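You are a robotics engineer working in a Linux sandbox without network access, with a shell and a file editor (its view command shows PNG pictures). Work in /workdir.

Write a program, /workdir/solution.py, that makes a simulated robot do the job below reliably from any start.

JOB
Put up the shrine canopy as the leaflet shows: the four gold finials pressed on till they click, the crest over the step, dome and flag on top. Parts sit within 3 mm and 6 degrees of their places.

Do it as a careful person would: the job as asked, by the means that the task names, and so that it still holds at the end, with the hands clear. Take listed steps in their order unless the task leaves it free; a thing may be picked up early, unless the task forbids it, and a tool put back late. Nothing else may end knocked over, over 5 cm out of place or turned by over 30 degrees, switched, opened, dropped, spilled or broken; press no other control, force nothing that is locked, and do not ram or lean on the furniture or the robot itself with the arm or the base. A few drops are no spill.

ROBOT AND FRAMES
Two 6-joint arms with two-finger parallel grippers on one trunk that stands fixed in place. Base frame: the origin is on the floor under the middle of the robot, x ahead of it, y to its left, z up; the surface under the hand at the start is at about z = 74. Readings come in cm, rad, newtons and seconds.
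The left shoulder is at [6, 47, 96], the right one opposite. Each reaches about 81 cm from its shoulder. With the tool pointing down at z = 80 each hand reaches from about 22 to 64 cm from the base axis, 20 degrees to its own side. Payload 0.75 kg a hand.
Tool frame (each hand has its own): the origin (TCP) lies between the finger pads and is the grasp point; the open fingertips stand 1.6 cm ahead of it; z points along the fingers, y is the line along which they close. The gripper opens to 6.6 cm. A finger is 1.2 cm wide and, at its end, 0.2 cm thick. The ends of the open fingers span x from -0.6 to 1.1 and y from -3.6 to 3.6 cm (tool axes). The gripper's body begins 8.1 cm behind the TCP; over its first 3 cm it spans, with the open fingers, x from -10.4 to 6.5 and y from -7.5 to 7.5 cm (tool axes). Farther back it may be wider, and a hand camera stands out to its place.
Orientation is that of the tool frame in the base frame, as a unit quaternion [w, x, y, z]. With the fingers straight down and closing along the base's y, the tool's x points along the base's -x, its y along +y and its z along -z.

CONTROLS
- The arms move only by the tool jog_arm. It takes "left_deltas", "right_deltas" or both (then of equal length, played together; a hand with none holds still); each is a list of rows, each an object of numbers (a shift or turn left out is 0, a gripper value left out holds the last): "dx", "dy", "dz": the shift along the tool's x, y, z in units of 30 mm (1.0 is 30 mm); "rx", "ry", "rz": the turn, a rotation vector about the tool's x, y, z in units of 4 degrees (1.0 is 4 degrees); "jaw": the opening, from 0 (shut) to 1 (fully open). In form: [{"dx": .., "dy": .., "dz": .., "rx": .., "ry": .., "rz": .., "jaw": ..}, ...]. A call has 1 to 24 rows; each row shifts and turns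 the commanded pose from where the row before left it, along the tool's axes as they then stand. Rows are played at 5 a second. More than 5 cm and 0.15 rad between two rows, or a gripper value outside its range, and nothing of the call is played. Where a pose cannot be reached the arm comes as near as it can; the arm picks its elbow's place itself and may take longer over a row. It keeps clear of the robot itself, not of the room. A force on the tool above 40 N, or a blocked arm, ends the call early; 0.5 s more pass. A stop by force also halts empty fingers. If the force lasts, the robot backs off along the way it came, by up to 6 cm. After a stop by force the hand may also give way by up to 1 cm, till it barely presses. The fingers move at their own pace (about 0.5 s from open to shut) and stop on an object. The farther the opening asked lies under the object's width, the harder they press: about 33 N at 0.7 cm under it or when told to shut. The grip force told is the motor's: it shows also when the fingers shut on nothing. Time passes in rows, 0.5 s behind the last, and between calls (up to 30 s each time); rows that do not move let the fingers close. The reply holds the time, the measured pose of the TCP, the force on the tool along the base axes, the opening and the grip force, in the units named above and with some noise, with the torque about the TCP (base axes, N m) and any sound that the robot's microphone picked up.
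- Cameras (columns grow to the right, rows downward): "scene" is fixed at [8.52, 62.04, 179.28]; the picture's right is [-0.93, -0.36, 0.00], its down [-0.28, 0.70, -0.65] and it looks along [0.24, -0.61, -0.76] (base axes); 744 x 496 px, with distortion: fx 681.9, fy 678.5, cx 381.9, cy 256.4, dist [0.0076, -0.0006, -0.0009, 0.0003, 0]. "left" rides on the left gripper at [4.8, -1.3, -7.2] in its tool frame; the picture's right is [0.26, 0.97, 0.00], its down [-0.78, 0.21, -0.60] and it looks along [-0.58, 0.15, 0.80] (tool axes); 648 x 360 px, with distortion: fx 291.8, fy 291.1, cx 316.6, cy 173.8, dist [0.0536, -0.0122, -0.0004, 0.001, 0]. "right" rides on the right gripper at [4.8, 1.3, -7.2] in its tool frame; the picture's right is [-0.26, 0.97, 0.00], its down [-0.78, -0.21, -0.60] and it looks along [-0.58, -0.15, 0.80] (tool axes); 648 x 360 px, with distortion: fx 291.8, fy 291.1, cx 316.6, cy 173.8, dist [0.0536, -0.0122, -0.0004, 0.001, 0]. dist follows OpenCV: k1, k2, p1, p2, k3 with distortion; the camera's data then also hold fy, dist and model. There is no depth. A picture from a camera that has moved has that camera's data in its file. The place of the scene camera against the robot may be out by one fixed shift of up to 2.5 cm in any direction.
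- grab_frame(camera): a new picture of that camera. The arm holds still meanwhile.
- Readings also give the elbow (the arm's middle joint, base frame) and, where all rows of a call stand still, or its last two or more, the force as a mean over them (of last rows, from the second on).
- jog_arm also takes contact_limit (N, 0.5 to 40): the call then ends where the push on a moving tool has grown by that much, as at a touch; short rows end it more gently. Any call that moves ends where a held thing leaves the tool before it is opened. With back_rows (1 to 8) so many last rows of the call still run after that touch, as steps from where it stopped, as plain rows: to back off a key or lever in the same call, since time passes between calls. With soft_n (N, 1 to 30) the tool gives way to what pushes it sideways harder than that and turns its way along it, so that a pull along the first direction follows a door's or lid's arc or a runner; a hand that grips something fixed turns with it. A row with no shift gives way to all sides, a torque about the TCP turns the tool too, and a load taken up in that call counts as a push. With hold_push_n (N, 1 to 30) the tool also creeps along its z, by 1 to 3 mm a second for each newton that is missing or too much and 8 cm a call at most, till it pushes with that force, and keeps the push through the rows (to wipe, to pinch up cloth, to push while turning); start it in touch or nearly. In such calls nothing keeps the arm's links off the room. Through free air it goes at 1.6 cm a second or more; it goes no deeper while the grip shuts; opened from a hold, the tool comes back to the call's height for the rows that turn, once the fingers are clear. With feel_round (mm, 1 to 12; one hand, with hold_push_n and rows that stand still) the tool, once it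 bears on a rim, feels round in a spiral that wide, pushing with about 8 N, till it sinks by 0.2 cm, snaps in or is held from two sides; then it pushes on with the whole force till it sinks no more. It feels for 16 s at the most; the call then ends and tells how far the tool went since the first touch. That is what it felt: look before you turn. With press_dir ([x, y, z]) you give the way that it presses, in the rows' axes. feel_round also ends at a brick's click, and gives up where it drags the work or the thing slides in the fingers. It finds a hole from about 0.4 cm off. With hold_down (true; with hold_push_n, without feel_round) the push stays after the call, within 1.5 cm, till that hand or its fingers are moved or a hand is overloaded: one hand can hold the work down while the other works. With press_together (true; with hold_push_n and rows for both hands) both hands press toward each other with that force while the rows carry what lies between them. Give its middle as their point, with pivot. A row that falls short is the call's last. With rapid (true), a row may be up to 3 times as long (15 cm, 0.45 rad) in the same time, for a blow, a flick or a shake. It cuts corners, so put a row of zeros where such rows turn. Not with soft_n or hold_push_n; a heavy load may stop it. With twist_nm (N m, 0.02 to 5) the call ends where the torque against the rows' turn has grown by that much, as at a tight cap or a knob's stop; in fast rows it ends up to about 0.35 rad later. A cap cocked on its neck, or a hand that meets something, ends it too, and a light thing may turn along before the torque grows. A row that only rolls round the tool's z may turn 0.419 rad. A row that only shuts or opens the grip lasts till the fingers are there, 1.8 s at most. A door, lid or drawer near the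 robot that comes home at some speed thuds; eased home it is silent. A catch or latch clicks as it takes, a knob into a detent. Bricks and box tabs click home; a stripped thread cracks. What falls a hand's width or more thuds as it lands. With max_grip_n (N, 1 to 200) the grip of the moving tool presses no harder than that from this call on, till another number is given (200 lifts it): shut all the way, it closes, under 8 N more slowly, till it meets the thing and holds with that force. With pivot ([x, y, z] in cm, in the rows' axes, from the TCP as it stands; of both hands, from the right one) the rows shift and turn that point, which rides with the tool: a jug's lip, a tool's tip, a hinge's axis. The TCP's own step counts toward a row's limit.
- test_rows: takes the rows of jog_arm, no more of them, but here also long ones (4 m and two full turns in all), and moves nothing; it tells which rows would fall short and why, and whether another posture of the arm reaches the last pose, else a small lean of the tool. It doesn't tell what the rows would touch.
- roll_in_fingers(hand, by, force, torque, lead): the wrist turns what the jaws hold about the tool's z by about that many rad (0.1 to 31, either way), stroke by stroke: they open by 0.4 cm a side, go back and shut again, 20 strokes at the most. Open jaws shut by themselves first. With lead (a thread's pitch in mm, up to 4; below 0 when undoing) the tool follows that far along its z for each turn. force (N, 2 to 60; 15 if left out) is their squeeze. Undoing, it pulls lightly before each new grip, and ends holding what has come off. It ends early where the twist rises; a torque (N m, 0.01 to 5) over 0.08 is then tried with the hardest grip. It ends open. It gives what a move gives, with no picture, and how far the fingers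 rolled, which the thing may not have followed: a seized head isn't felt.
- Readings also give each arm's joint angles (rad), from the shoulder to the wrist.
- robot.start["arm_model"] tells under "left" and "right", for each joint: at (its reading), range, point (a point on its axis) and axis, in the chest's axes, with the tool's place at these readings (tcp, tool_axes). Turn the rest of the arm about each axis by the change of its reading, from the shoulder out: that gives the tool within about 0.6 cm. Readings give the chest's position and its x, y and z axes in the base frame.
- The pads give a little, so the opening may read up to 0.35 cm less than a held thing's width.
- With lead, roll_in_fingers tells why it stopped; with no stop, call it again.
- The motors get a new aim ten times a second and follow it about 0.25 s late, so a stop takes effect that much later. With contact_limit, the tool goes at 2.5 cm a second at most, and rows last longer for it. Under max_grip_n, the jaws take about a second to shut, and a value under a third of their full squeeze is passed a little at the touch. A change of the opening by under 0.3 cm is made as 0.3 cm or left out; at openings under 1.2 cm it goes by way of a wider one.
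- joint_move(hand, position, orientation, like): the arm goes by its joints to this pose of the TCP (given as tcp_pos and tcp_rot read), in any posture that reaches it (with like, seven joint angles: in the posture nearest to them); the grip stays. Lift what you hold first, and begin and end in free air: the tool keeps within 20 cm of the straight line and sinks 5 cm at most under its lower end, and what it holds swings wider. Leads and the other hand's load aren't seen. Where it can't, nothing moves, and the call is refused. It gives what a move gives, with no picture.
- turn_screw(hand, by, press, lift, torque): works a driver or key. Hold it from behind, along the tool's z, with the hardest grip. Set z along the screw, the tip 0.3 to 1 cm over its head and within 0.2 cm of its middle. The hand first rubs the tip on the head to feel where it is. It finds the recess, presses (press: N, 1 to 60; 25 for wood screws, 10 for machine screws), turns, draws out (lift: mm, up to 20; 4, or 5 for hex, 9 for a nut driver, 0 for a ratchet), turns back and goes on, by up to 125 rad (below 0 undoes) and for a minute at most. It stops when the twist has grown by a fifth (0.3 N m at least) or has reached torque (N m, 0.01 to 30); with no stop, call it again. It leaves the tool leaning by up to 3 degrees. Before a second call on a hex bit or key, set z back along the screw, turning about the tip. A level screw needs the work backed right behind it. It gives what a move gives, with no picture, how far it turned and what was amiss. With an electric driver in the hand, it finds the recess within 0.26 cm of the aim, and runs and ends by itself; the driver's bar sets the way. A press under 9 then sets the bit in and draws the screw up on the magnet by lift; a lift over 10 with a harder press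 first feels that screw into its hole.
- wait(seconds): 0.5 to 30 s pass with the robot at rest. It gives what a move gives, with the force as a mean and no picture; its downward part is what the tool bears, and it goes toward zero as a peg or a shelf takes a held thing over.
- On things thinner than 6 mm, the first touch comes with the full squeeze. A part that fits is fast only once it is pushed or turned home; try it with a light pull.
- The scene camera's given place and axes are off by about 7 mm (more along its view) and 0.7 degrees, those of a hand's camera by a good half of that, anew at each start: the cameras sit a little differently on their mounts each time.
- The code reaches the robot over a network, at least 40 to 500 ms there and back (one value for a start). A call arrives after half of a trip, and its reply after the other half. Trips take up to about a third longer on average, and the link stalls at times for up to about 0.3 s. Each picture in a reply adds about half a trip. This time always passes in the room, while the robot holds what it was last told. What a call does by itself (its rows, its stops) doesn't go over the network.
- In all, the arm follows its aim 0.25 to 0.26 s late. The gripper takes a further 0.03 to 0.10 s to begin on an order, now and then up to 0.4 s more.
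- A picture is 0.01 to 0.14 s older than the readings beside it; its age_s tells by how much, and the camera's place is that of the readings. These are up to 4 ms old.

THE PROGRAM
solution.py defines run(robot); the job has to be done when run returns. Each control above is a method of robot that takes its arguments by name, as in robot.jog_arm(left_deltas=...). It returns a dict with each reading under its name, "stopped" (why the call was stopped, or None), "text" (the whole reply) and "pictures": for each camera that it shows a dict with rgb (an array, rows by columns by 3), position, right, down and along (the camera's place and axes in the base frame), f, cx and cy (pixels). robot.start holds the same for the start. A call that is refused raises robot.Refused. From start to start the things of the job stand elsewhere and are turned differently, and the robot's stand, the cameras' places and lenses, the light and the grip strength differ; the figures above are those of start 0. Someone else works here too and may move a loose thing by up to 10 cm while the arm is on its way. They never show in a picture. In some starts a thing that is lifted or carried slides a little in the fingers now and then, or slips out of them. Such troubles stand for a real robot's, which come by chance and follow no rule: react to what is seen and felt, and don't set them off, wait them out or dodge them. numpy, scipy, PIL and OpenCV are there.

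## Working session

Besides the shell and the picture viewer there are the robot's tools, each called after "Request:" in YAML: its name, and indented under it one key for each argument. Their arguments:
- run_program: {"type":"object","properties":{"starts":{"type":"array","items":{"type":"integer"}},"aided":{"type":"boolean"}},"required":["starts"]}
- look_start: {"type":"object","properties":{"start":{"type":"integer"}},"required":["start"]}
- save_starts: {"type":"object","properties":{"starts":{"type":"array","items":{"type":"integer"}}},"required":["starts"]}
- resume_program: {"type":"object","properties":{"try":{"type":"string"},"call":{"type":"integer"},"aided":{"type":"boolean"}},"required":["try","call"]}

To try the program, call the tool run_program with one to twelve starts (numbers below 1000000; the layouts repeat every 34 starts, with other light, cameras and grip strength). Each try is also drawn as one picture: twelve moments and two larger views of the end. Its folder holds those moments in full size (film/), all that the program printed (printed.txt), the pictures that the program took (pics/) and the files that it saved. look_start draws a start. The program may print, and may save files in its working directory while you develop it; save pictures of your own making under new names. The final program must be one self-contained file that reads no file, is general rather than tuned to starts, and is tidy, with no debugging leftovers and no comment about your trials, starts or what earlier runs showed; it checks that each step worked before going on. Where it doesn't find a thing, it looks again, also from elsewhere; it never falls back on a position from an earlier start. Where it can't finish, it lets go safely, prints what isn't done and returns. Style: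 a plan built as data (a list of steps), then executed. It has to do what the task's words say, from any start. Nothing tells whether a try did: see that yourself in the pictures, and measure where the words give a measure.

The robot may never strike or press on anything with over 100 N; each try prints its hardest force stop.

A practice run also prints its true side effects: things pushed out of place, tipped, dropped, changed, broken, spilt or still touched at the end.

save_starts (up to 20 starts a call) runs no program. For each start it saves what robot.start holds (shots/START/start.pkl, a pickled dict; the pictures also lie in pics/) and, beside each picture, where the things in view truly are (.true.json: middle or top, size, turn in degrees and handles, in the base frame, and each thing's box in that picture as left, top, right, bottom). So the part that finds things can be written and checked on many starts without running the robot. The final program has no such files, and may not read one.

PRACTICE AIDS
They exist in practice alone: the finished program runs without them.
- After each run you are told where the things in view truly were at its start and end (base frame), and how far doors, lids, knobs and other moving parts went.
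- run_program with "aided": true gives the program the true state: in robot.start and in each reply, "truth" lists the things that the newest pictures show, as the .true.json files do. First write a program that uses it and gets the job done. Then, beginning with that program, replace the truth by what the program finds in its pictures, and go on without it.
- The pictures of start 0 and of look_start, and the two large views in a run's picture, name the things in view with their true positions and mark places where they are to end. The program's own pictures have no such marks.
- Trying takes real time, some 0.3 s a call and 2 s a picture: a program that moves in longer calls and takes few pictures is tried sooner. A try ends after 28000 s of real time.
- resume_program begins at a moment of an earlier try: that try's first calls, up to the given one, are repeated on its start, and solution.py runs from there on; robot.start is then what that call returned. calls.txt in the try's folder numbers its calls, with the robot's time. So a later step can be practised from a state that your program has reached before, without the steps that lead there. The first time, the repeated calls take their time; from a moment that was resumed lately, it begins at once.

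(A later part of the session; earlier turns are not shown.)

```bash
cd /workdir && cat src/40_world.py src/45_finding.py src/50_room.py
```

```text
# ---------------------------------------------------------------- the model of the table

def spread(xy, z, lean, yaw):
    """Standard deviations of a pose; the two angles are in degrees."""
    return np.array([xy, xy, z, lean * DEG, lean * DEG, yaw * DEG])


JOINT_SPREAD = np.array([1.0, 1.0, 1.2, 2.0, 2.5, 2.5]) * DEG
MOUNT_SPREAD = spread(0.35, 0.6, 0.35, 0.35)
WOBBLE_SPREAD = spread(0.07, 0.07, 0.12, 0.12)
MODEL_SPREAD = spread(0.012, 0.015, 0.1, 0.1)
SEATED = spread(0.04, 0.03, 0.5, 0.6)
ON_TABLE = spread(0.3, 0.03, 0.1, 1.5)
PUSHED = spread(1.5, 0.01, 0.01, 6)
SLID = np.array([0.5, 0.05, 0.6, 2 * DEG, 9 * DEG, 2 * DEG])
SLID_FLAT = SLID * (1, 0.3, 1, 0.15, 1, 0.15)
NOWHERE = shift(0, 0, -1000)


@dataclass(eq=False)
class Thing:
    """A body in the model. Its pose is relative to its parent: a thing, a hand or None.

    A part that is known to sit in its place in the shrine has that place as its seat.
    A finial that has snapped home is fast.
    """
    name: str
    pose: np.ndarray
    parent: object
    index: int
    seat: np.ndarray = None
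    last_seen: np.ndarray = None
    fast: bool = False

    @property
    def shape(self):
        return SHAPES[self.name]

    @property
    def state(self):
        return slice(self.index, self.index + 6)

    @property
    def root(self):
        return self.parent.root if isinstance(self.parent, Thing) else self

    @property
    def lost(self):
        return self.root.pose[2, 3] < -500

    @property
    def slide(self):
        """How far it may have moved unnoticed: on the table, or in the fingers, which keep a plate flat."""
        return PUSHED if self.parent is None else SLID_FLAT if self.name in PLATES else SLID

    def edge_on(self, hand):
        """Whether it is a plate in this hand, whose camera then cannot tell if it slides."""
        return self.name in PLATES and self.parent == hand


class World:
    """Kalman filter over the arms' errors and the poses of all things.

    An arm's errors are its joint offsets, its camera's mount, and a small wobble of the
    tool that holds only near the posture in which it was measured.
    """

    def __init__(self, start):
        self.joints, self.gap = {}, {}
        self.read(start)
        self.lens = {h: Lens(start["pictures"][h], forward(h, self.joints[h])) for h in HANDS}
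        self.errors = {h: np.zeros((3, 6)) for h in HANDS}
        self.measured_at = dict(self.joints)
        self.cov = np.diag(np.tile(np.r_[JOINT_SPREAD, MOUNT_SPREAD, WOBBLE_SPREAD], 2) ** 2)
        self.things, self.calibrated = [], False
        for name, parts in KIT.items():
            holder = self.add(name, NOWHERE, None)
            for part, x, y in parts:
                self.add(part, shift(x, y, TRAY_TOP), holder)

    def read(self, reply):
        """Take over a reply's readings; the tool's pose is read finer than the joints."""
        for hand in HANDS:
            joints = np.delete(reply[f"{hand}_joint angles"], 2)
            tool = shift(reply[f"{hand}_tcp_pos"])
            tool[:3, :3] = Rotation.from_quat(np.roll(reply[f"{hand}_tcp_rot"], -1)).as_matrix()
            self.joints[hand] = self.refine(hand, joints, tool)
            self.gap[hand] = reply[f"{hand}_finger_gap"]

    @staticmethod
    def refine(hand, joints, tool):
        weight = 1 / spread(0.012, 0.012, 0.04, 0.04)
        matrix = np.vstack([jacobian(hand, joints) * weight[:, None], np.eye(6) / 0.0006])
        miss = to_twist(inv(forward(hand, joints)) @ tool) * weight
        return joints + np.linalg.lstsq(matrix, np.r_[miss, np.zeros(6)], rcond=None)[0]

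    # -- poses

    def wobble_kept(self, hand):
        return np.exp(-norm(self.joints[hand] - self.measured_at[hand]) / 0.5)

    def tool(self, hand):
        offsets, _, wobble = self.errors[hand]
        return forward(hand, self.joints[hand] + offsets) @ from_twist(wobble * self.wobble_kept(hand))

    def mount(self, hand):
        return self.lens[hand].mount @ from_twist(self.errors[hand][1])

    def camera(self, hand):
        return self.tool(hand) @ self.mount(hand)

    def pose(self, frame):
        if isinstance(frame, Thing):
            return self.pose(frame.parent) @ frame.pose
        return np.eye(4) if frame is None else self.tool(frame)

    def motion(self, frame):
        """Twist of a thing or tool, in the base frame, for each number of the state."""
        if isinstance(frame, Thing):
            matrix = self.motion(frame.parent)
            matrix[:, frame.state] = adjoint(self.pose(frame))
            return matrix
        matrix = np.zeros((6, len(self.cov)))
        if frame is not None:
            at, outer = 18 * HANDS.index(frame), adjoint(self.tool(frame))
            matrix[:, at:at + 6] = outer @ jacobian(frame, self.joints[frame] + self.errors[frame][0])
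            matrix[:, at + 12:at + 18] = outer
        return matrix

    def doubt(self, thing, other, point=(0, 0, 0)):
        """Standard deviations, in the thing's axes, of one of its points against another frame."""
        matrix = adjoint(inv(self.pose(thing) @ shift(point))) @ (self.motion(thing) - self.motion(other))
        return np.sqrt(np.diag(matrix @ self.cov @ matrix.T))

    def named(self, name):
        return next(thing for thing in self.things if thing.name == name)

    def trays_x(self):
        return np.mean([self.named(name).pose[0, 3] for name in BOARDS[:2]])

    def blind(self):
        return any(self.named(name).lost for name in BOARDS)

    def family(self, frame):
        """A thing, or what a hand holds, with all that stands on it."""
        members = [frame] if isinstance(frame, Thing) else []
        return members + [m for thing in self.things if thing.parent == frame for m in self.family(thing)]

    def robot_shapes(self, hand):
        return arm_shapes(links(hand, self.joints[hand] + self.errors[hand][0]) + [self.tool(hand)], self.gap[hand])

    def placed(self, things):
        return [(thing.shape, self.pose(thing)) for thing in things if not thing.lost]

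    def ghosts(self):
        """What is lost, where it was last; it may be there still."""
        return [(thing.shape, thing.root.last_seen @ inv(thing.root.pose) @ self.pose(thing))
                for thing in self.things if thing.lost and thing.root.last_seen is not None]

    # -- changes

    def add(self, name, pose, parent):
        thing = Thing(name, pose, parent, len(self.cov))
        self.cov = np.pad(self.cov, (0, 6))
        self.things.append(thing)
        self.put(thing, pose, parent, SEATED)
        return thing

    def lose(self, thing):
        """Mark a thing as lost; one that has left a hand is taken to have fallen to the table."""
        thing.last_seen = self.pose(thing)
        if thing.parent in HANDS:
            thing.last_seen[2, 3] = TABLE
        self.put(thing, NOWHERE, None, SEATED)

    def put(self, thing, pose, parent, sigma):
        """Give the thing a new pose, and forget the old one."""
        thing.pose, thing.parent, thing.seat = pose, parent, None
        self.cov[thing.state] = self.cov[:, thing.state] = 0
        self.loosen(thing, sigma)

    def loosen(self, thing, sigma):
        """The thing may have moved by so much in its parent's axes; in a hand, about the TCP. The flag also rolls."""
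        matrix = adjoint(inv(thing.pose) @ shift(thing.pose[:3, 3] * (thing.parent not in HANDS)))
        self.cov[thing.state, thing.state] += matrix @ np.diag(sigma ** 2) @ matrix.T
        if thing.name == "flag" and thing.parent in HANDS:
            self.cov[thing.index + 5, thing.index + 5] += sigma[4] ** 2

    def settle_wobble(self):
        for k, hand in enumerate(HANDS):
            kept, part = self.wobble_kept(hand), slice(18 * k + 12, 18 * k + 18)
            self.errors[hand][2] *= kept
            self.cov[part] *= kept
            self.cov[:, part] *= kept
            self.cov[part, part] += np.diag((1.01 - kept ** 2) * WOBBLE_SPREAD ** 2)
            self.measured_at[hand] = self.joints[hand]

    def snapshot(self):
        return {h: e.copy() for h, e in self.errors.items()}, {t: t.pose for t in self.things}, self.cov.copy()

    def restore(self, snapshot, change=None):
        errors, poses, cov = snapshot
        self.cov = cov.copy()
        change = np.zeros(len(cov)) if change is None else change
        for k, hand in enumerate(HANDS):
            self.errors[hand] = errors[hand] + change[18 * k:18 * k + 18].reshape(3, 6)
        for thing, pose in poses.items():
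            thing.pose = pose @ from_twist(change[thing.state])

    # -- measuring

    def in_camera(self, hand, things):
        """The things, and after them the robot, as shapes in the camera's frame."""
        back = inv(self.camera(hand))
        placed = self.placed(things) + self.robot_shapes(hand)[:2] + self.robot_shapes(OTHER[hand])
        return [(shape, back @ pose) for shape, pose in placed]

    def in_sight(self, hand):
        """The things that a camera may see, and how each moves against it with the state."""
        camera, at = self.camera(hand), 18 * HANDS.index(hand)
        middles = [apply(inv(camera) @ self.pose(t), [t.shape.middle])[0] for t in self.things]
        things = [t for t, m in zip(self.things, middles)
                  if not t.lost and (m[2] * np.array([1.2, 0.7]) + 1.6 * t.shape.radius > np.abs(m[:2])).all()]
        eye = self.motion(hand)
        eye[:, at + 6:at + 12] = adjoint(camera)
        return things, [adjoint(inv(self.pose(t))) @ (self.motion(t) - eye) for t in things]

    def update(self, view):
        """Fit the model to a fresh picture. What has moved on the table or in a hand is sought nearby."""
        self.settle_wobble()
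        prior = self.snapshot()
        seen = self.fit_most(view)
        for thing in self.things:
            matched, expected = self.tally(seen, thing)
            if thing.root is thing and not thing.edge_on(view.hand) and expected >= 12 and matched < 0.65 * expected:
                fitted = self.snapshot()
                self.restore(prior)
                self.loosen(thing, thing.slide)
                loose, again = self.snapshot(), self.fit_most(view)
                better, of = self.tally(again, thing)
                if better > max(matched + 0.2 * expected, 0.6 * of, 14):
                    prior, seen = loose, again
                else:
                    self.restore(fitted)
        return seen

    def tally(self, seen, thing):
        return np.sum([seen.get(member, (0, 0)) for member in self.family(thing)], 0)

    def fit_most(self, view):
        """Fit, leaving out what doesn't match; returns (edge points matched, expected) for each thing.

        Until the arms' errors are known a false match does lasting harm, so then a whole tray has to match well.
        """
        prior, left_out = self.snapshot(), {}
        for _ in range(3):
            self.restore(prior)
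            seen = self.fit(view, prior, left_out)
            wrong = {t: n for t, n in seen.items() if n[1] >= 8 and n[0] < 0.3 * n[1]
                     or not self.calibrated and self.tally(seen, t.root) @ (1, -0.62) < 0}
            if not wrong:
                break
            left_out.update(wrong)
        return {**seen, **left_out}

    def align(self, view, things, maps, left_out):
        """A first change of the state, by colours alone, where edges may be far from their places."""
        placed = self.in_camera(view.hand, things)
        edges = visible_edges(view.lens, placed, len(things))
        pixels, normals, moves = edges.drawn(view.lens, placed)
        values, vectors = np.linalg.eigh(self.cov)
        root = vectors * np.sqrt(np.abs(values))
        moves = moves @ (np.array(maps) @ root)[edges.owners]
        counted = np.array([thing not in left_out for thing in things])[edges.owners]
        unsure = np.nonzero(counted & (norm(moves, axis=(1, 2)) > 3))[0]
        if len(unsure) < 10:
            return np.zeros(len(root))
        some = unsure[::1 + len(unsure) // 250]
        return root @ view.search(pixels[some], normals[some], edges.sides[some], moves[some], 700)[0]

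    def fit(self, view, prior, left_out):
        """Iterated Kalman update from the edges in a picture."""
        lens, cov = view.lens, prior[2]
        things, maps = self.in_sight(view.hand)
        if not things:
            return {}
        change, seen, drawn, limit = self.align(view, things, maps, left_out), {}, None, 9.0
        self.restore(prior, change)
        while True:
            placed = self.in_camera(view.hand, things)
            where = lens.project(apply(np.array([pose for _, pose in placed]), [(0, 0, 0), (0, 0, 5), (4, 0, 0)]))
            if drawn is None or np.abs(where - drawn)[:len(things)].max() > 2.5:
                edges, drawn = visible_edges(lens, placed, len(things)), where
            if not len(edges.owners):
                return seen
            pixels, normals, moves = edges.drawn(lens, placed)
            rows = np.einsum("ni,nij->nj", normals, moves)
            doubts = np.array([m @ cov @ m.T for m in maps])[edges.owners]
            reach = np.minimum(2 + 2.5 * np.sqrt(np.abs(np.einsum("ni,nij,nj->n", rows, doubts, rows))), limit)
            offsets = view.find_edges(pixels, normals, edges.sides, reach)
            found, offsets = np.isfinite(offsets), np.nan_to_num(offsets)
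            groups = [(k, np.nonzero(edges.owners == k)[0]) for k, t in enumerate(things) if t not in left_out]
            misses, before = offsets.copy(), change
            for scale in (2.0, 4.0, 5.0):
                weights = found / (np.maximum(0.5, reach / scale) ** 2 + misses ** 2)
                info, pull = np.zeros_like(cov), np.zeros(len(cov))
                for k, mine in groups:
                    own = rows[mine].T * weights[mine] @ rows[mine]
                    soften = maps[k].T @ inv(np.eye(6) + own * MODEL_SPREAD ** 2)
                    info += soften @ own @ maps[k]
                    pull += soften @ (rows[mine].T @ (weights * offsets)[mine] + own @ maps[k] @ before)
                after = np.linalg.solve(np.eye(len(cov)) + cov @ info, cov)
                change = after @ pull
                steps = np.array([m @ (change - before) for m in maps])
                misses = offsets - (rows * steps[edges.owners]).sum(1)
            self.restore(prior, change)
            self.cov = (after + after.T) / 2
            seen = {things[k]: (int((found & (np.abs(misses) < 1.2))[mine].sum()), len(mine)) for k, mine in groups}
            if limit <= 2.5:
                return seen
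            limit = max(2.5, 0.62 * reach.max())

    def foresee(self, hand, joints, thing, other, point):
        """The doubt that would be left after a picture from another posture."""
        kept, now, measured_at = self.snapshot(), self.joints[hand], dict(self.measured_at)
        self.joints[hand] = joints - self.errors[hand][0]
        self.settle_wobble()
        things, maps = self.in_sight(hand)
        if thing in things:
            placed, info = self.in_camera(hand, things), np.zeros_like(self.cov)
            edges = visible_edges(self.lens[hand], placed, len(things))
            rows = np.einsum("ni,nij->nj", *edges.drawn(self.lens[hand], placed)[1:])
            for k, matrix in enumerate(maps):
                own = rows[edges.owners == k].T @ rows[edges.owners == k]
                info += matrix.T @ inv(np.eye(6) + own * MODEL_SPREAD ** 2) @ own @ matrix
            self.cov = np.linalg.solve(np.eye(len(info)) + self.cov @ info, self.cov)
        doubt = self.doubt(thing, other, point)
        self.joints[hand], self.measured_at = now, measured_at
        self.restore(kept)
        return doubt


# ---------------------------------------------------------------- finding things

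# The colour by which a thing is first spotted, and the tilts (degrees) at which it can rest.
KEY_COLOUR = {"parts tray": WOOD, "roof tray": WOOD, "plinth": RED, "roof": RED, "screen": BLUE, "railing": WHITE,
              "crest": YELLOW, "pillar": GREEN, "finial": YELLOW, "dome": YELLOW, "flag": ORANGE}
TILTS = {"screen": (90, -90, 0), "railing": (90, 0), "crest": (90, -90, 0), "pillar": (90, 0), "finial": (90, 0),
         "dome": (0, 123), "flag": (96, -96, 0)}


def plate_play(depth):
    """A plate may lean in its slot, hang in it by one corner, or stand beside it."""
    half = shift(0, 0, depth / 2)
    return np.concatenate([inv(half) @ turn(0, np.arange(-12, 13, 3) * DEG) @ half,
                           half @ turn(1, np.array([-12, -6, 6, 12]) * DEG),
                           shift(0, np.linspace(-0.8, 0.8, 5), depth)]), spread(0.08, 0.1, 1.5, 1.5)


# Other poses that a thing can have in its place and that look much alike, and how exact each such guess is.
PLAY = {"flag": (turn(2, np.arange(24, 340, 12) * DEG), spread(0.05, 0.05, 3, 5)),
        "plinth": (turn(2, np.array([180 * DEG])), spread(0.3, 0.02, 0.05, 2)),
        "screen": plate_play(1.4), "railing": plate_play(1.4), "crest": plate_play(1.0)}
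IN_GRIP = np.array([shift(x, 0, z) @ turn(1, swing * DEG)
                    for x, z, swing in product((-1.2, 0, 1.2), (-1.2, 0, 1.2), range(-30, 31, 15))])


def resting_poses(name):
    """Ways to rest on a surface, with the key colour over the origin; and the height of that colour."""
    shape = SHAPES[name]
    for tilt in TILTS.get(name, (0,)):
        pose = turn(0, tilt * DEG)
        middle = apply(pose, shape.balls[shape.colours == KEY_COLOUR[name], :3])
        middle = middle[middle[:, 2] > middle[:, 2].mean() - 0.5].mean(0)
        lowest = apply(pose, shape.corners)[:, 2].min()
        step = 360 if name in TURNED and tilt == 0 else 20
        yield turn(2, np.arange(0, 360, step) * DEG) @ shift(-middle[0], -middle[1], -lowest) @ pose, middle[2] - lowest


def seeds(world, view, thing, height):
    """Places on the table or a board with much of the thing's key colour that nothing else explains."""
    key, camera = KEY_COLOUR[thing.name], world.camera(view.hand)
    fit = np.maximum(view.colours[..., key], view.colours[..., YELLOW] * (key == ORANGE))
    cells = np.argwhere(fit > 0.5)
    cells = cells[RNG.permutation(len(cells))[:6000]]
    rays = view.lens.rays(2.0 * cells[:, ::-1] + 0.5)
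    things = [t for t in world.things if not t.lost]
    depth, colour, owner = Scene(world.in_camera(view.hand, things)).cast(rays)
    rays = rays @ camera[:3, :3].T
    on_board = np.isin(owner, [k for k, t in enumerate(things) if t.name in BOARDS + ("roof",)])
    unexplained = view.colours[cells[:, 0], cells[:, 1], colour] < 0.5
    unexplained |= (colour == WOOD) & (fit[tuple(cells.T)] > 0.9) & (key != WOOD)
    free = (owner < 0) | on_board & unexplained
    floor = np.where(on_board, camera[2, 3] + np.where(on_board, depth, 0) * rays[:, 2], TABLE)
    depth = (floor + height - camera[2, 3]) / np.minimum(rays[:, 2], -1e-3)
    points = np.c_[camera[:2, 3] + depth[:, None] * rays[:, :2], floor]
    low, high = (15, 80) if world.blind() else world.trays_x() + np.array([-25, 25])
    on_table = (points[:, 0] > low) & (points[:, 0] < high) & (np.abs(points[:, 1]) < 90)
    points = points[free & on_table & (depth < 75)][:700]
    apart = norm(points[:, None] - points, axis=2) / (0.8 * thing.shape.radius)
    left = np.ones(len(points), bool)
    for _ in range(4):
        if left.sum() < 5:
            return
        near = left & (apart[(np.exp(-apart ** 2) @ left * left).argmax()] < 1)
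        left &= ~near
        yield np.r_[points[near, :2].mean(0), np.median(points[near, 2])]


def worth_of(matched, expected):
    return matched - 1.2 * (expected - matched)


def clearly_better(matched, expected):
    return max(15, worth_of(matched, expected) + 0.4 * expected + 5)


def try_poses(world, view, thing, poses, sigma, to_beat):
    """Fit a thing from each of some poses, and keep the best fit that beats a worth; returns what that matched."""
    before, best, family = world.snapshot(), (None, {}), world.family(thing)
    for pose in poses:
        world.put(thing, pose, thing.parent, sigma)
        seen = world.fit(view, world.snapshot(), [t for t in world.things if t not in family])
        worth = worth_of(*world.tally(seen, thing))
        if worth > to_beat:
            best, to_beat = (world.snapshot(), seen), worth
        world.restore(before)
    world.restore(best[0] or before)
    return best[1]


def follow_in_grip(world, view, part, matched, expected):
    """Seek a held part that a picture doesn't bear out in other poses between the fingers; returns what matched."""
    if part.edge_on(view.hand) or expected < 25 or matched > (0.55 if part.name == "flag" else 0.34) * expected:
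        return {}
    poses = np.concatenate([IN_GRIP @ part.pose] + [part.pose @ PLAY["flag"][0]] * (part.name == "flag"))
    return try_poses(world, view, part, poses, part.slide, clearly_better(matched, expected))


def locate(world, view, thing, to_beat=12):
    """Try to find a lost thing, with all that stands on it, in a picture that is already fitted."""
    back = inv(world.camera(view.hand))
    members = [(t.shape, inv(thing.pose) @ world.pose(t)) for t in world.family(thing)]
    others = world.in_camera(view.hand, world.things)
    board, guesses = thing.name in BOARDS, []
    sigma = spread(0.25 * thing.shape.radius, 0.02 if board else 0.4, 0.05 if board else 5, 8)
    for poses, height in resting_poses(thing.name):
        if thing.name == "roof":  # Its front and back look much alike, and it is not apt to have turned round.
            poses = poses[poses[:, :3, 0] @ thing.last_seen[:3, 0] > 0]
        for seed in seeds(world, view, thing, height):
            here = []
            for pose in shift(seed) @ poses:
                placed = [(shape, back @ pose @ own) for shape, own in members]
                edges = visible_edges(view.lens, placed + others, len(placed))
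                if len(edges.owners) >= 20:
                    pixels, normals, moves = edges.drawn(view.lens, placed)
                    about = adjoint(inv(pose) @ shift(seed + (0, 0, height))) * sigma
                    moves = moves @ np.array([adjoint(inv(own)) @ about for _, own in members])[edges.owners]
                    some = slice(None, None, 1 + len(pixels) // 120)
                    draw, score = view.search(pixels[some], normals[some], edges.sides[some], moves[some], 120)
                    here.append((score * len(pixels) ** 0.5, pose @ from_twist(about @ draw)))
            guesses += sorted(here, key=lambda guess: -guess[0])[:4 if board else 2]
    poses = [pose for _, pose in sorted(guesses, key=lambda guess: -guess[0])[:4 if board else 20]]
    poses += [thing.last_seen] * (thing.last_seen is not None)
    return try_poses(world, view, thing, poses, sigma + spread(1.0 * board, 0, 0, 0), max(to_beat, 50 * board))


# ---------------------------------------------------------------- free room and paths

def fill(piece, radius, across, deep, layers):
    """Balls along the faces of a four-sided piece, in layers given as shares of its height."""
    balls = []
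    for share in layers:
        low, _, high, _ = piece.lower + share * (piece.upper - piece.lower)
        size = min(radius, 0.55 * (high - low)[:2].min() + 0.05)
        inset = np.minimum(0.85 * size, (high - low) / 2)
        balls += [[*(low + inset + (high - low - 2 * inset) * (x, y, 0)), size]
                  for x, y in product(np.linspace(0, 1, across), np.linspace(0, 1, deep))]
    return np.array(balls)


FINGER_BALLS = np.vstack([fill(FINGER[0], 1.4, 3, 1, (0.03, 0.14, 0.27, 0.44, 0.65, 0.9)),
                          fill(FINGER[1], 1.4, 3, 1, (0.45,))])
PALM_BALLS = np.vstack([fill(piece, *grid) for piece, grid in zip(PALM.pieces, (
    (0.7, 4, 7, (0.24, 0.76)), (1.5, 3, 2, (0.25, 0.75)), (2.5, 2, 2, (0.1, 0.35, 0.6, 0.85)), (1.4, 2, 2, (0.5,))))])
ARM_BALLS = np.array([(0, 0, -z, 3.4) for z in range(2, 32, 5)], float)
# With the elbow straighter than this, the joints' friction reads as a large force on the tool.
STRETCHED = 0.8


def carried(balls, pose):
    centres = apply(pose, balls[:, :3])
    return np.concatenate([centres, np.broadcast_to(balls[:, 3:], centres.shape[:-1] + (1,))], -1)


def hand_balls(gaps):
    """Balls that fill the palm, and the fingers at one or more openings."""
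    finger = np.vstack([FINGER_BALLS + (0, gap / 2, 0, 0) for gap in np.atleast_1d(gaps)])
    return np.vstack([finger, finger * (1, -1, 1, 1), PALM_BALLS])


def shape_balls(shape):
    cells = np.round(shape.points / max(1.0, shape.radius / 6)).astype(int)
    points = shape.points[np.unique(cells, axis=0, return_index=True)[1]]
    return np.c_[points, np.full(len(points), 0.3)]


def spare_turn(joints):
    return np.minimum(joints - JOINT_LOW, JOINT_HIGH - joints).min(-1)


def solve(hand, tools, near=None):
    """Joint angles for tool poses, and how awkward they are or how far from a posture (infinite if out of reach)."""
    options, costs = [], []
    for flip in (False, True):
        joints, reach = inverse(hand, tools, flip)
        spare = spare_turn(joints)
        if near is None:
            within = (reach > 0.9) & (spare > 0.07)
            roll, nod, spin = np.moveaxis(joints[..., 3:], -1, 0)
            cost = (0.25 * roll ** 2 + 6 * np.maximum(0, 0.5 - np.abs(nod)) + 0.05 * spin ** 2
                    + 0.05 * np.maximum(0, 7 - reach) ** 2 + 5 * np.maximum(0, 0.25 - spare))
        else:
            within, cost = (reach > 0.2) & (spare > 0), np.abs(joints - near).sum(-1)
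        options.append(joints)
        costs.append(np.where(within, cost, np.inf))
    return np.where((costs[0] <= costs[1])[..., None], *options), np.minimum(*costs)


def strain(hand, tools):
    """The risk that tool poses turn out to be beyond the arm's reach or a joint's range."""
    reach, spare = inverse(hand, tools)[1], spare_turn(solve(hand, tools)[0])
    return 2.5 * np.maximum(0, 2.5 - reach) + 40 * np.maximum(0, 0.17 - spare)


class Room:
    """The free room for one arm, with what it holds, among the table and some shapes."""

    def __init__(self, hand, placed, gaps, load=()):
        self.hand, self.scene = hand, Scene(placed, hulls=True)
        self.balls = np.vstack([hand_balls(gaps)] + [carried(shape_balls(shape), pose) for shape, pose in load])

    def at(self, joints, limit=2.5):
        frames = links(self.hand, joints)
        balls = np.concatenate([carried(self.balls, frames[-1]), carried(ARM_BALLS, frames[3])], -2)
        return np.minimum(self.scene.room(balls, limit), (balls[..., 2] - balls[..., 3]).min(-1) - TABLE + 0.25)

    def passes(self, start, goal, margin, ends):
        """Whether the joint-linear move keeps a margin; it may be less close to tight ends."""
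        count = int(np.abs(goal - start) @ (45, 45, 35, 15, 22, 10) / 1.6) + 2
        joints = start + np.linspace(0, 1, count)[:, None] * (goal - start)
        need = np.full(count, margin)
        for end, room in ends:
            need = np.minimum(need, room - 0.15 + 0.15 * np.abs(joints - end) @ (15, 15, 12, 5, 7, 3))
        coarse_then_fine = [part for part in (slice(2, None, 5), slice(None)) if len(joints[part])]
        return all((self.at(joints[part]) >= need[part]).all() for part in coarse_then_fine)

    def path(self, start, goal):
        """Postures, up to the goal, between which joint-linear moves are free."""
        ends = list(zip((start, goal), self.at(np.array([start, goal]))))
        lifts = shift([(0, 0, 5), (0, 0, 10), (0, 0, 16)])
        around = shift([step for step in product((-5, 0, 5), (-5, 0, 5), (1.5, 6)) if any(step[:2])])
        nearby = []
        for end, room in ends:
            tool = forward(self.hand, end)
            inward = shift(unit(SHOULDER[self.hand] - tool[:3, 3]) * (7, 7, 0))
            tools = [lifts @ tool, lifts @ inward @ tool, lifts @ tool @ shift(0, 0, -7)]
            if room < 2:
                tools.append(around @ tool)
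            joints, apart = solve(self.hand, np.concatenate(tools), end)
            nearby.append(joints[apart < 2.5])
        middle = start + RNG.uniform(0, 1, (40, 1)) * (goal - start)
        middle += RNG.normal((0, -0.4, -0.1, 0, 0, 0), (0.3, 0.3, 0.3, 0.3, 0.4, 0.5), (40, 6))
        vias = np.clip(np.vstack(nearby + [middle]), JOINT_LOW + 0.05, JOINT_HIGH - 0.05)
        vias = vias[vias[:, 2] > min(STRETCHED, start[2], goal[2]) - 0.02]
        nodes = np.vstack([start, goal, vias[self.at(vias) > 1.0]])
        for margin in (1.8, 0.8):
            lengths = np.abs(nodes[:, None] - nodes) @ (3, 3, 2, 1, 1, 0.5) + 0.5
            free = set()
            for _ in range(150):
                graph = np.where(np.isfinite(lengths), lengths, 0)
                distance, before = dijkstra(graph, indices=1, return_predecessors=True)
                if np.isinf(distance[0]):
                    break
                route = [0]
                while route[-1] != 1:
                    route.append(before[route[-1]])
                for a, b in zip(route, route[1:]):
                    if (a, b) not in free and not self.passes(nodes[a], nodes[b], margin, ends):
                        lengths[a, b] = lengths[b, a] = np.inf
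                        break
                    free.add((a, b))
                else:
                    return nodes[route[1:]]
        raise NoWay(f"no free way for the {self.hand} arm")
```

```bash
cd /workdir && cat src/60_rig.py src/65_scout.py
```

```text
# ---------------------------------------------------------------- moving the arms

DOWN = np.diag([-1.0, 1.0, -1.0, 1.0])
HOME = {hand: inverse(hand, shift(SHOULDER[hand] + (20, 0, 12)) @ DOWN)[0] for hand in HANDS}
ARM_BASE = Shape(box(-16, 9, -11, 11, -24, -13, ROBOT, "blank") + box(-6, 6, -6, 6, -13, 6, ROBOT, "blank"))
TRUNK = Shape(box(0, 16.5, -47, 47, TABLE, 89.5, ROBOT, "blank"))
BASES = [(ARM_BASE, shift(SHOULDER[hand])) for hand in HANDS] + [(TRUNK, np.eye(4))]
# The joint that carries each mass, the place of the mass in that joint's frame, and the mass in kg.
MASSES = ((1, 0.55 * UPPER_ARM, 0.8), (2, (0, 0, 12), 0.35), (3, (0, 0, -5), 0.45), (5, (0, 0, 8), 0.8))
COMPLIANCE = np.array([3.6, 3.8, 2.2, 10, 7, 20]) / 1000  # rad per N m
FULL_GAP = 6.6
BENT = 1.15  # An elbow that is bent farther than this is well clear of locking.


def friction_band(hand, joints):
    """Middle and half width of the band, beyond its aim, in which each joint comes to rest."""
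    frames, torque = links(hand, joints), np.zeros(6)
    for link, centre, mass in MASSES:
        point = apply(frames[link], [centre])[0]
        for k in range(link + 1):
            torque[k] += np.cross(point - frames[k][:3, 3], (0, 0, -0.0981 * mass)) @ frames[k][:3, JOINT_AXES[k]]
    torque *= MIRROR[hand]
    middle = np.array([0, 2.5, 0, 0, 0, 0]) + torque * (0, 2.9, 1.5, 10, 9, 0)
    half = np.array([2.1, 8.6, 6.0, 2.5, 3.5, 2.0]) + np.abs(torque) * (0, 1.5, 0, 0, 0, 0)
    return middle / 1000, half / 1000


def wind_up(hand, joints, push):
    """How far the aim has to lie beyond each joint for the tool to push straight down with a force."""
    force = -push * forward(hand, joints)[2, :3]
    return COMPLIANCE * (force @ jacobian(hand, joints)[:3]) / 100


def rows_between(start, goal):
    """Rows for jog_arm, none of them longer than one of its units."""
    units = np.repeat([3.0, 4 * DEG], 3)
    count = int(norm(to_twist(inv(start) @ goal) / units)) + 1
    poses = [between(start, goal, k / count) for k in range(count + 1)]
    return [dict(zip(("dx", "dy", "dz", "rx", "ry", "rz"), (to_twist(inv(a) @ b) / units).tolist()))
            for a, b in zip(poses, poses[1:])]


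class Rig:
    """The robot's controls, in terms of true poses in the model."""

    def __init__(self, robot):
        self.robot, self.world = robot, World(robot.start)
        self.aim, self.reply = dict(self.world.joints), robot.start
        self.backdrop, self.snaps = shift(52, 0, TABLE), 0
        self.view, self.sights, self.vouched = None, [], None

    def call(self, control, **arguments):
        try:
            reply = getattr(self.robot, control)(**arguments)
        except self.robot.Refused as refusal:
            raise NoWay(f"{control} was refused: {refusal}") from None
        self.world.read(reply)
        self.reply = reply
        self.snaps += "snap" in str(reply.get("heard"))
        if reply["stopped"] or "out of reach" in reply["text"]:
            self.aim = dict(self.world.joints)
            raise Trouble(reply["stopped"] or "an arm fell short of its aim")

    def posture(self, hand):
        return self.world.joints[hand] + self.world.errors[hand][0]

    def held(self, hand):
        return next((thing for thing in self.world.things if thing.parent == hand), None)

    def obstacles(self, without):
        """All that is in the way but the arms and some things."""
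        world = self.world
        return (world.placed([t for t in world.things if t not in without]) + BASES + [(BACKDROP, self.backdrop)]
                + world.ghosts() + [(UNKNOWN, np.eye(4))] * world.blind())

    def room(self, hand, more=()):
        world, back = self.world, inv(self.world.tool(hand))
        load = [(shape, back @ pose) for shape, pose in world.placed(world.family(hand))]
        placed = self.obstacles(world.family(hand)) + world.robot_shapes(OTHER[hand]) + list(more)
        return Room(hand, placed, world.gap[hand], load)

    def aims(self, hand, postures):
        """Aims that lead through true postures, each after one that takes up the joints' slack."""
        aims, before, aim = [], self.world.joints[hand], self.aim[hand]
        for joints in np.asarray(postures) - self.world.errors[hand][0]:
            middle, half = friction_band(hand, joints)
            way = np.clip((joints - before) / 0.004, -1, 1)
            lead = way * half - middle + (1 - np.abs(way)) * np.clip(aim - before + middle, -half, half)
            aims.append((before + lead, joints + lead))
            before, aim = joints, joints + lead
        return aims

    def swing(self, hand, aim):
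        """Move by the joints, in halves if that is refused.

        Such a move can take a detour that locks an elbow which is nearly straight, so there the same way is jogged.
        """
        start, tool = self.aim[hand], forward(hand, aim)
        widest = np.abs(aim - start).max()
        if min(start[2], aim[2]) > BENT or start[4] * aim[4] < 0.02:
            with suppress(NoWay):
                self.call("joint_move", hand=hand, position=tool[:3, 3].tolist(), like=np.insert(aim, 2, 0).tolist(),
                          orientation=np.roll(Rotation.from_matrix(tool[:3, :3]).as_quat(), 1).tolist())
                self.aim[hand] = aim
                return
            if widest > 0.2:
                self.swing(hand, (start + aim) / 2)
                self.swing(hand, aim)
                return
        self.play(hand, np.linspace(start, aim, int(widest / 0.12) + 2)[1:], 0)

    def travel(self, hand, goal):
        """Go to a posture on a free path."""
        for posture in self.room(hand).path(self.posture(hand), goal):
            start = self.posture(hand)
            tools = forward(hand, np.array([start, (start + posture) / 2, posture]))[:, :3, 3]
            bulge = tools[1] - (tools[0] + tools[2]) / 2
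            parts = 1 + int(max(norm(bulge) / 9, -bulge[2] / 2.5))
            for part in range(1, parts + 1):
                self.swing(hand, self.aims(hand, [start + (posture - start) * part / parts])[0][1])
        self.rest()

    def park(self, hand):
        if np.abs(self.posture(hand) - HOME[hand]).max() > 0.15:
            self.travel(hand, HOME[hand])

    def rest(self):
        self.call("wait", seconds=0.5)

    def play(self, hand, aims, pause=1):
        """Jog through aims, and let the arm come to rest."""
        tools = forward(hand, np.array([self.aim[hand], *aims]))
        rows = [row for a, b in zip(tools, tools[1:]) for row in rows_between(a, b)] + [{}] * pause
        for first in range(0, len(rows), 24):
            self.call("jog_arm", **{f"{hand}_deltas": rows[first:first + 24]})
        self.aim[hand] = aims[-1]

    def relax(self, hand):
        """Take all push off the tool, and leave it where it is."""
        joints = self.world.joints[hand]
        self.play(hand, [joints - friction_band(hand, joints)[0]])

    def glide(self, hand, goal, step=1.0, pivot=(0, 0, 0), push=0):
        """Take the tool straight to a pose nearby, and push down there; a turn is about a point in its frame."""
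        now, lever = self.world.tool(hand), shift(pivot)
        twist = to_twist(inv(now @ lever) @ goal @ lever)
        count = int(max(norm(twist[:3]), norm(twist[3:]) * 20) / step) + 1
        model = inv(now) @ forward(hand, self.posture(hand))
        postures = [self.posture(hand)]
        for share in np.arange(1, count + 1) / count:
            joints, apart = solve(hand, now @ lever @ from_twist(share * twist) @ inv(lever) @ model, postures[-1])
            if apart > 1.2:
                raise Trouble(f"the {hand} arm cannot follow a straight line there")
            postures.append(joints)
        pairs = self.aims(hand, postures[1:])
        forces = np.linspace(0, push, 1 + (push + 2) // 3)[1:]
        ramp = [pairs[-1][1] + wind_up(hand, postures[-1], force) for force in forces]
        self.play(hand, [pairs[0][0]] + [aim for _, aim in pairs] + ramp, 4 if push else 1)

    def push_on(self, hand):
        return self.reply[f"{hand}_contact_force"][2]

    def press(self, hand, goal, pushes):
        """Push down at a pose, harder each time, until a snap is heard; tell whether one was."""
        before = self.snaps
        with suppress(Trouble):
            for push in pushes:
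                self.glide(hand, goal, push=push)
                if self.snaps > before or self.push_on(hand) > 29 or self.world.tool(hand)[2, 3] < goal[2, 3] - 0.6:
                    break
        self.relax(hand)
        return self.snaps > before

    def nudge(self, hand, step):
        """Shift the aim without turning it, which disturbs the arm least."""
        count = int(norm(step) / 0.4) + 1
        tools = shift(np.outer(np.arange(1, count + 1) / count, step)) @ forward(hand, self.aim[hand])
        aims, apart = solve(hand, tools, self.aim[hand])
        if apart.max() > 1.2:
            raise Trouble(f"the {hand} arm cannot reach on")
        self.play(hand, aims)

    def jaws(self, hand, gap):
        """Open or shut the fingers; after a stop on the way they are told again."""
        rows = {f"{hand}_deltas": [{"jaw": float(np.clip(gap / FULL_GAP, 0, 1))}, {}]}
        try:
            self.call("jog_arm", **rows)
        except Trouble:
            self.call("jog_arm", **rows)

    def look(self, *hands):
        """Take pictures and fit the model to them."""
        world, self.sights = self.world, []
        for hand in hands:
            self.view = View(hand, world.lens[hand], self.robot.grab_frame(camera=hand)["pictures"][hand]["rgb"])
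            seen = world.update(self.view)
            for part in filter(None, map(self.held, HANDS)):
                seen.update(follow_in_grip(world, self.view, part, *world.tally(seen, part)))
            self.sights.append(seen)

    def shows(self, thing, enough=0.45):
        """Whether the fullest view of the last look bears out the thing's pose; None if it doesn't tell."""
        matched, expected = max((self.world.tally(seen, thing) for seen in self.sights), key=lambda tally: tally[1])
        if expected < 14 or 0.3 <= matched / expected <= enough:
            return None
        return bool(matched > enough * expected)

    def insist(self, *things):
        """Raise if the last look speaks against a thing, unless other views have just vouched for it."""
        for thing in things:
            if thing is not self.vouched and self.shows(thing) is False:
                raise Astray(thing)


# ---------------------------------------------------------------- looking round

class Scout(Rig):
    """Brings the cameras to where they are needed, and finds what is lost."""

    def __init__(self, robot):
        super().__init__(robot)
        self.visited, self.surveyed = {hand: [self.posture(hand)] for hand in HANDS}, False

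    def viewpoints(self, hand, target, distances, steepness=-1.0, work=()):
        """Postures that show a point from different sides, and how awkward each is.

        They leave room for the other arm to bring its tool to the poses in work.
        """
        mount = self.world.mount(hand)
        turns = np.array([turn(2, way * DEG) @ turn(1, -tilt * DEG) @ DOWN @ turn(2, roll * DEG) for way, tilt, roll
                          in product(range(0, 360, 20), range(0, 106, 15), (-90, -45, 0, 45, 90, 160, 200))])
        foci = apply(mount, [(0, -0.15 * distance, distance) for distance in distances])
        tools = np.concatenate([shift(target) @ turns @ shift(-focus) for focus in foci])
        sight = (tools @ mount)[:, :3, 3] - target
        joints, cost = solve(hand, tools)
        cost += 0.15 * np.abs(joints - self.posture(hand)).sum(1) + 5 * (joints[:, 2] < STRETCHED + 0.1)
        cost += np.where(unit(sight)[:, 2] > steepness, 0, np.inf)
        order = np.argsort(cost)[:min(400, np.isfinite(cost).sum())]
        if len(order):
            other = [shape for joints in solve(OTHER[hand], np.reshape(work, (-1, 4, 4)))[0]
                     for shape in arm_shapes(links(OTHER[hand], joints), FULL_GAP)]
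            order = order[self.room(hand, other).at(joints[order]) > 2.4]
        cells = np.c_[heading(sight) // 0.7, unit(sight)[:, 2] // 0.3, norm(sight, axis=1) // 7][order]
        best = order[np.sort(np.unique(cells, axis=0, return_index=True)[1])]
        return joints[best], cost[best]

    def go_to_best(self, hand, postures, costs):
        for k in np.argsort(costs)[:3]:
            with suppress(NoWay):
                if norm(postures[k] - self.posture(hand)) > 0.01:
                    self.travel(hand, postures[k])
                return

    def watch(self, hand, thing, other, point=(0, 0, 0), stay=0.0, work=()):
        """Bring a camera to where it tells most about a point of a thing against another frame."""
        world = self.world
        target = apply(world.pose(thing), [(np.array(point) + thing.shape.middle) / 2])[0]
        postures, costs = self.viewpoints(hand, target, (16, 23, 32, 45), work=work)
        postures, costs = np.vstack([self.posture(hand), postures[:24]]), np.r_[0, costs[:24] + 1]
        costs += np.where(norm(postures - postures[0], axis=1) < 0.3, stay, 0)
        kept = world.snapshot()
        world.loosen(thing, spread(0.2, 0.2, 2, 2))
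        weights = (1, 1, 0.5, 3, 3, 0 if thing.name in TURNED else 4)
        doubts = [norm(world.foresee(hand, joints, thing, other, point) * weights) for joints in postures]
        world.restore(kept)
        self.go_to_best(hand, postures, np.log(doubts) + 0.06 * costs)

    def scan(self, hand, target, distance):
        """Look down on a point from a posture unlike the former ones, and seek there what is lost."""
        world = self.world
        self.park(OTHER[hand])
        postures, costs = self.viewpoints(hand, np.asarray(target), (distance, 1.25 * distance), 0.6)
        novelty = norm(postures[:, None] - self.visited[hand], axis=2).min(1)
        self.go_to_best(hand, postures, 0.5 * costs - np.minimum(novelty, 1.2))
        self.visited[hand].append(self.posture(hand))
        self.look(hand)
        for thing in world.things:
            if not world.calibrated and thing.name in ("dome", "flag") and self.shows(thing) is False:
                world.put(thing, NOWHERE, None, SEATED)
            if thing.parent is None and thing.lost and (thing.name in BOARDS or not world.blind()):
                locate(world, self.view, thing)

    def nearest_hand(self, point):
        free = [hand for hand in HANDS if not self.held(hand)]
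        return min(free, key=lambda hand: norm(SHOULDER[hand][:2] - point[:2]))

    def relocate(self, thing):
        """Take another pose for a thing if that suits the last picture clearly better; tell whether one did."""
        world, seen = self.world, {}
        before, tally = world.snapshot(), world.tally(self.sights[-1], thing)
        if thing.parent is None and thing.name not in BOARDS:
            world.lose(thing)
            seen = locate(world, self.view, thing, max(20, 1.2 * worth_of(*tally) + 12))
            if not seen:
                world.restore(before)
        elif thing.name in PLAY and thing.parent not in HANDS:
            poses, sigma = PLAY[thing.name]
            seen = try_poses(world, self.view, thing, thing.pose @ poses, sigma, clearly_better(*tally))
        self.sights[-1].update(seen)
        return bool(seen)

    def confirm(self, thing):
        """Look at a thing from other sides; tell whether it is where the model has it."""
        hand, votes = self.nearest_hand(self.world.pose(thing)[:, 3]), []
        enough = 0.55 if thing.parent is None else 0.45
        self.park(OTHER[hand])
        while len(votes) < 4 and votes.count(True) < 2 and votes.count(False) < 2:
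            self.watch(hand, thing, hand, stay=np.inf)
            self.look(hand)
            votes = [None] * (len(votes) + 1) if self.relocate(thing) else votes + [self.shows(thing, enough)]
        votes[-1] = self.shows(thing, enough)
        return votes.count(True) >= max(1, votes.count(False))

    def find(self, thing):
        """Make sure of a thing; if need be search the table for it, first where it was last."""
        world, misses = self.world, 0
        last = thing.last_seen if thing.lost else world.pose(thing)
        while thing.lost or not self.confirm(thing):
            if not thing.lost:
                world.lose(thing)
            thing.last_seen = last
            middle = 46 if world.blind() else world.trays_x()
            targets = [(middle + x, y, TABLE) for x in (-12, 10) for y in (-20, -45, 5, -65, 30)]
            if last is not None:
                targets = [last[:3, 3]] * 3 + sorted(targets, key=lambda target: norm(target - last[:3, 3]))
            if misses >= 2 * len(targets):
                raise Trouble(f"the {thing.name} is nowhere to be seen")
            target, misses = targets[misses % len(targets)], misses + 1
            self.scan(self.nearest_hand(target), target, 30)

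    def survey(self):
        """Find all things; the views from many postures also tell the errors of the arms."""
        world = self.world
        if self.surveyed:
            return
        for hand in HANDS:
            self.park(hand)
        for hand, y in (("left", 25), ("left", 0), ("right", -20), ("right", -45)):
            self.scan(hand, (46, y, TABLE), 42)
        for name in BOARDS:
            if world.named(name).lost:
                self.find(world.named(name))
        self.backdrop = shift(world.trays_x() + 17, 0, TABLE)
        for hand, tray in zip(HANDS[::-1], BOARDS[1::-1]):
            for name in (tray, "plinth") * 3:
                self.scan(hand, world.named(name).pose[:3, 3] - np.r_[RNG.uniform((0, -5), (12, 5)), 0], 28)
                self.relocate(world.named(name))
                if self.shows(world.named(name)) is False:
                    self.find(world.named(name))
        world.calibrated = True
        for name in ("flag", "dome"):
            self.find(world.named(name))
            self.backdrop[0, 3] = max(self.backdrop[0, 3], world.named(name).pose[0, 3] + 8)
        roof = world.named("roof")  # It helps to tell how its tray is turned, but lies loose on it.
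        world.put(roof, world.pose(roof), None, ON_TABLE)
        self.surveyed = True
```

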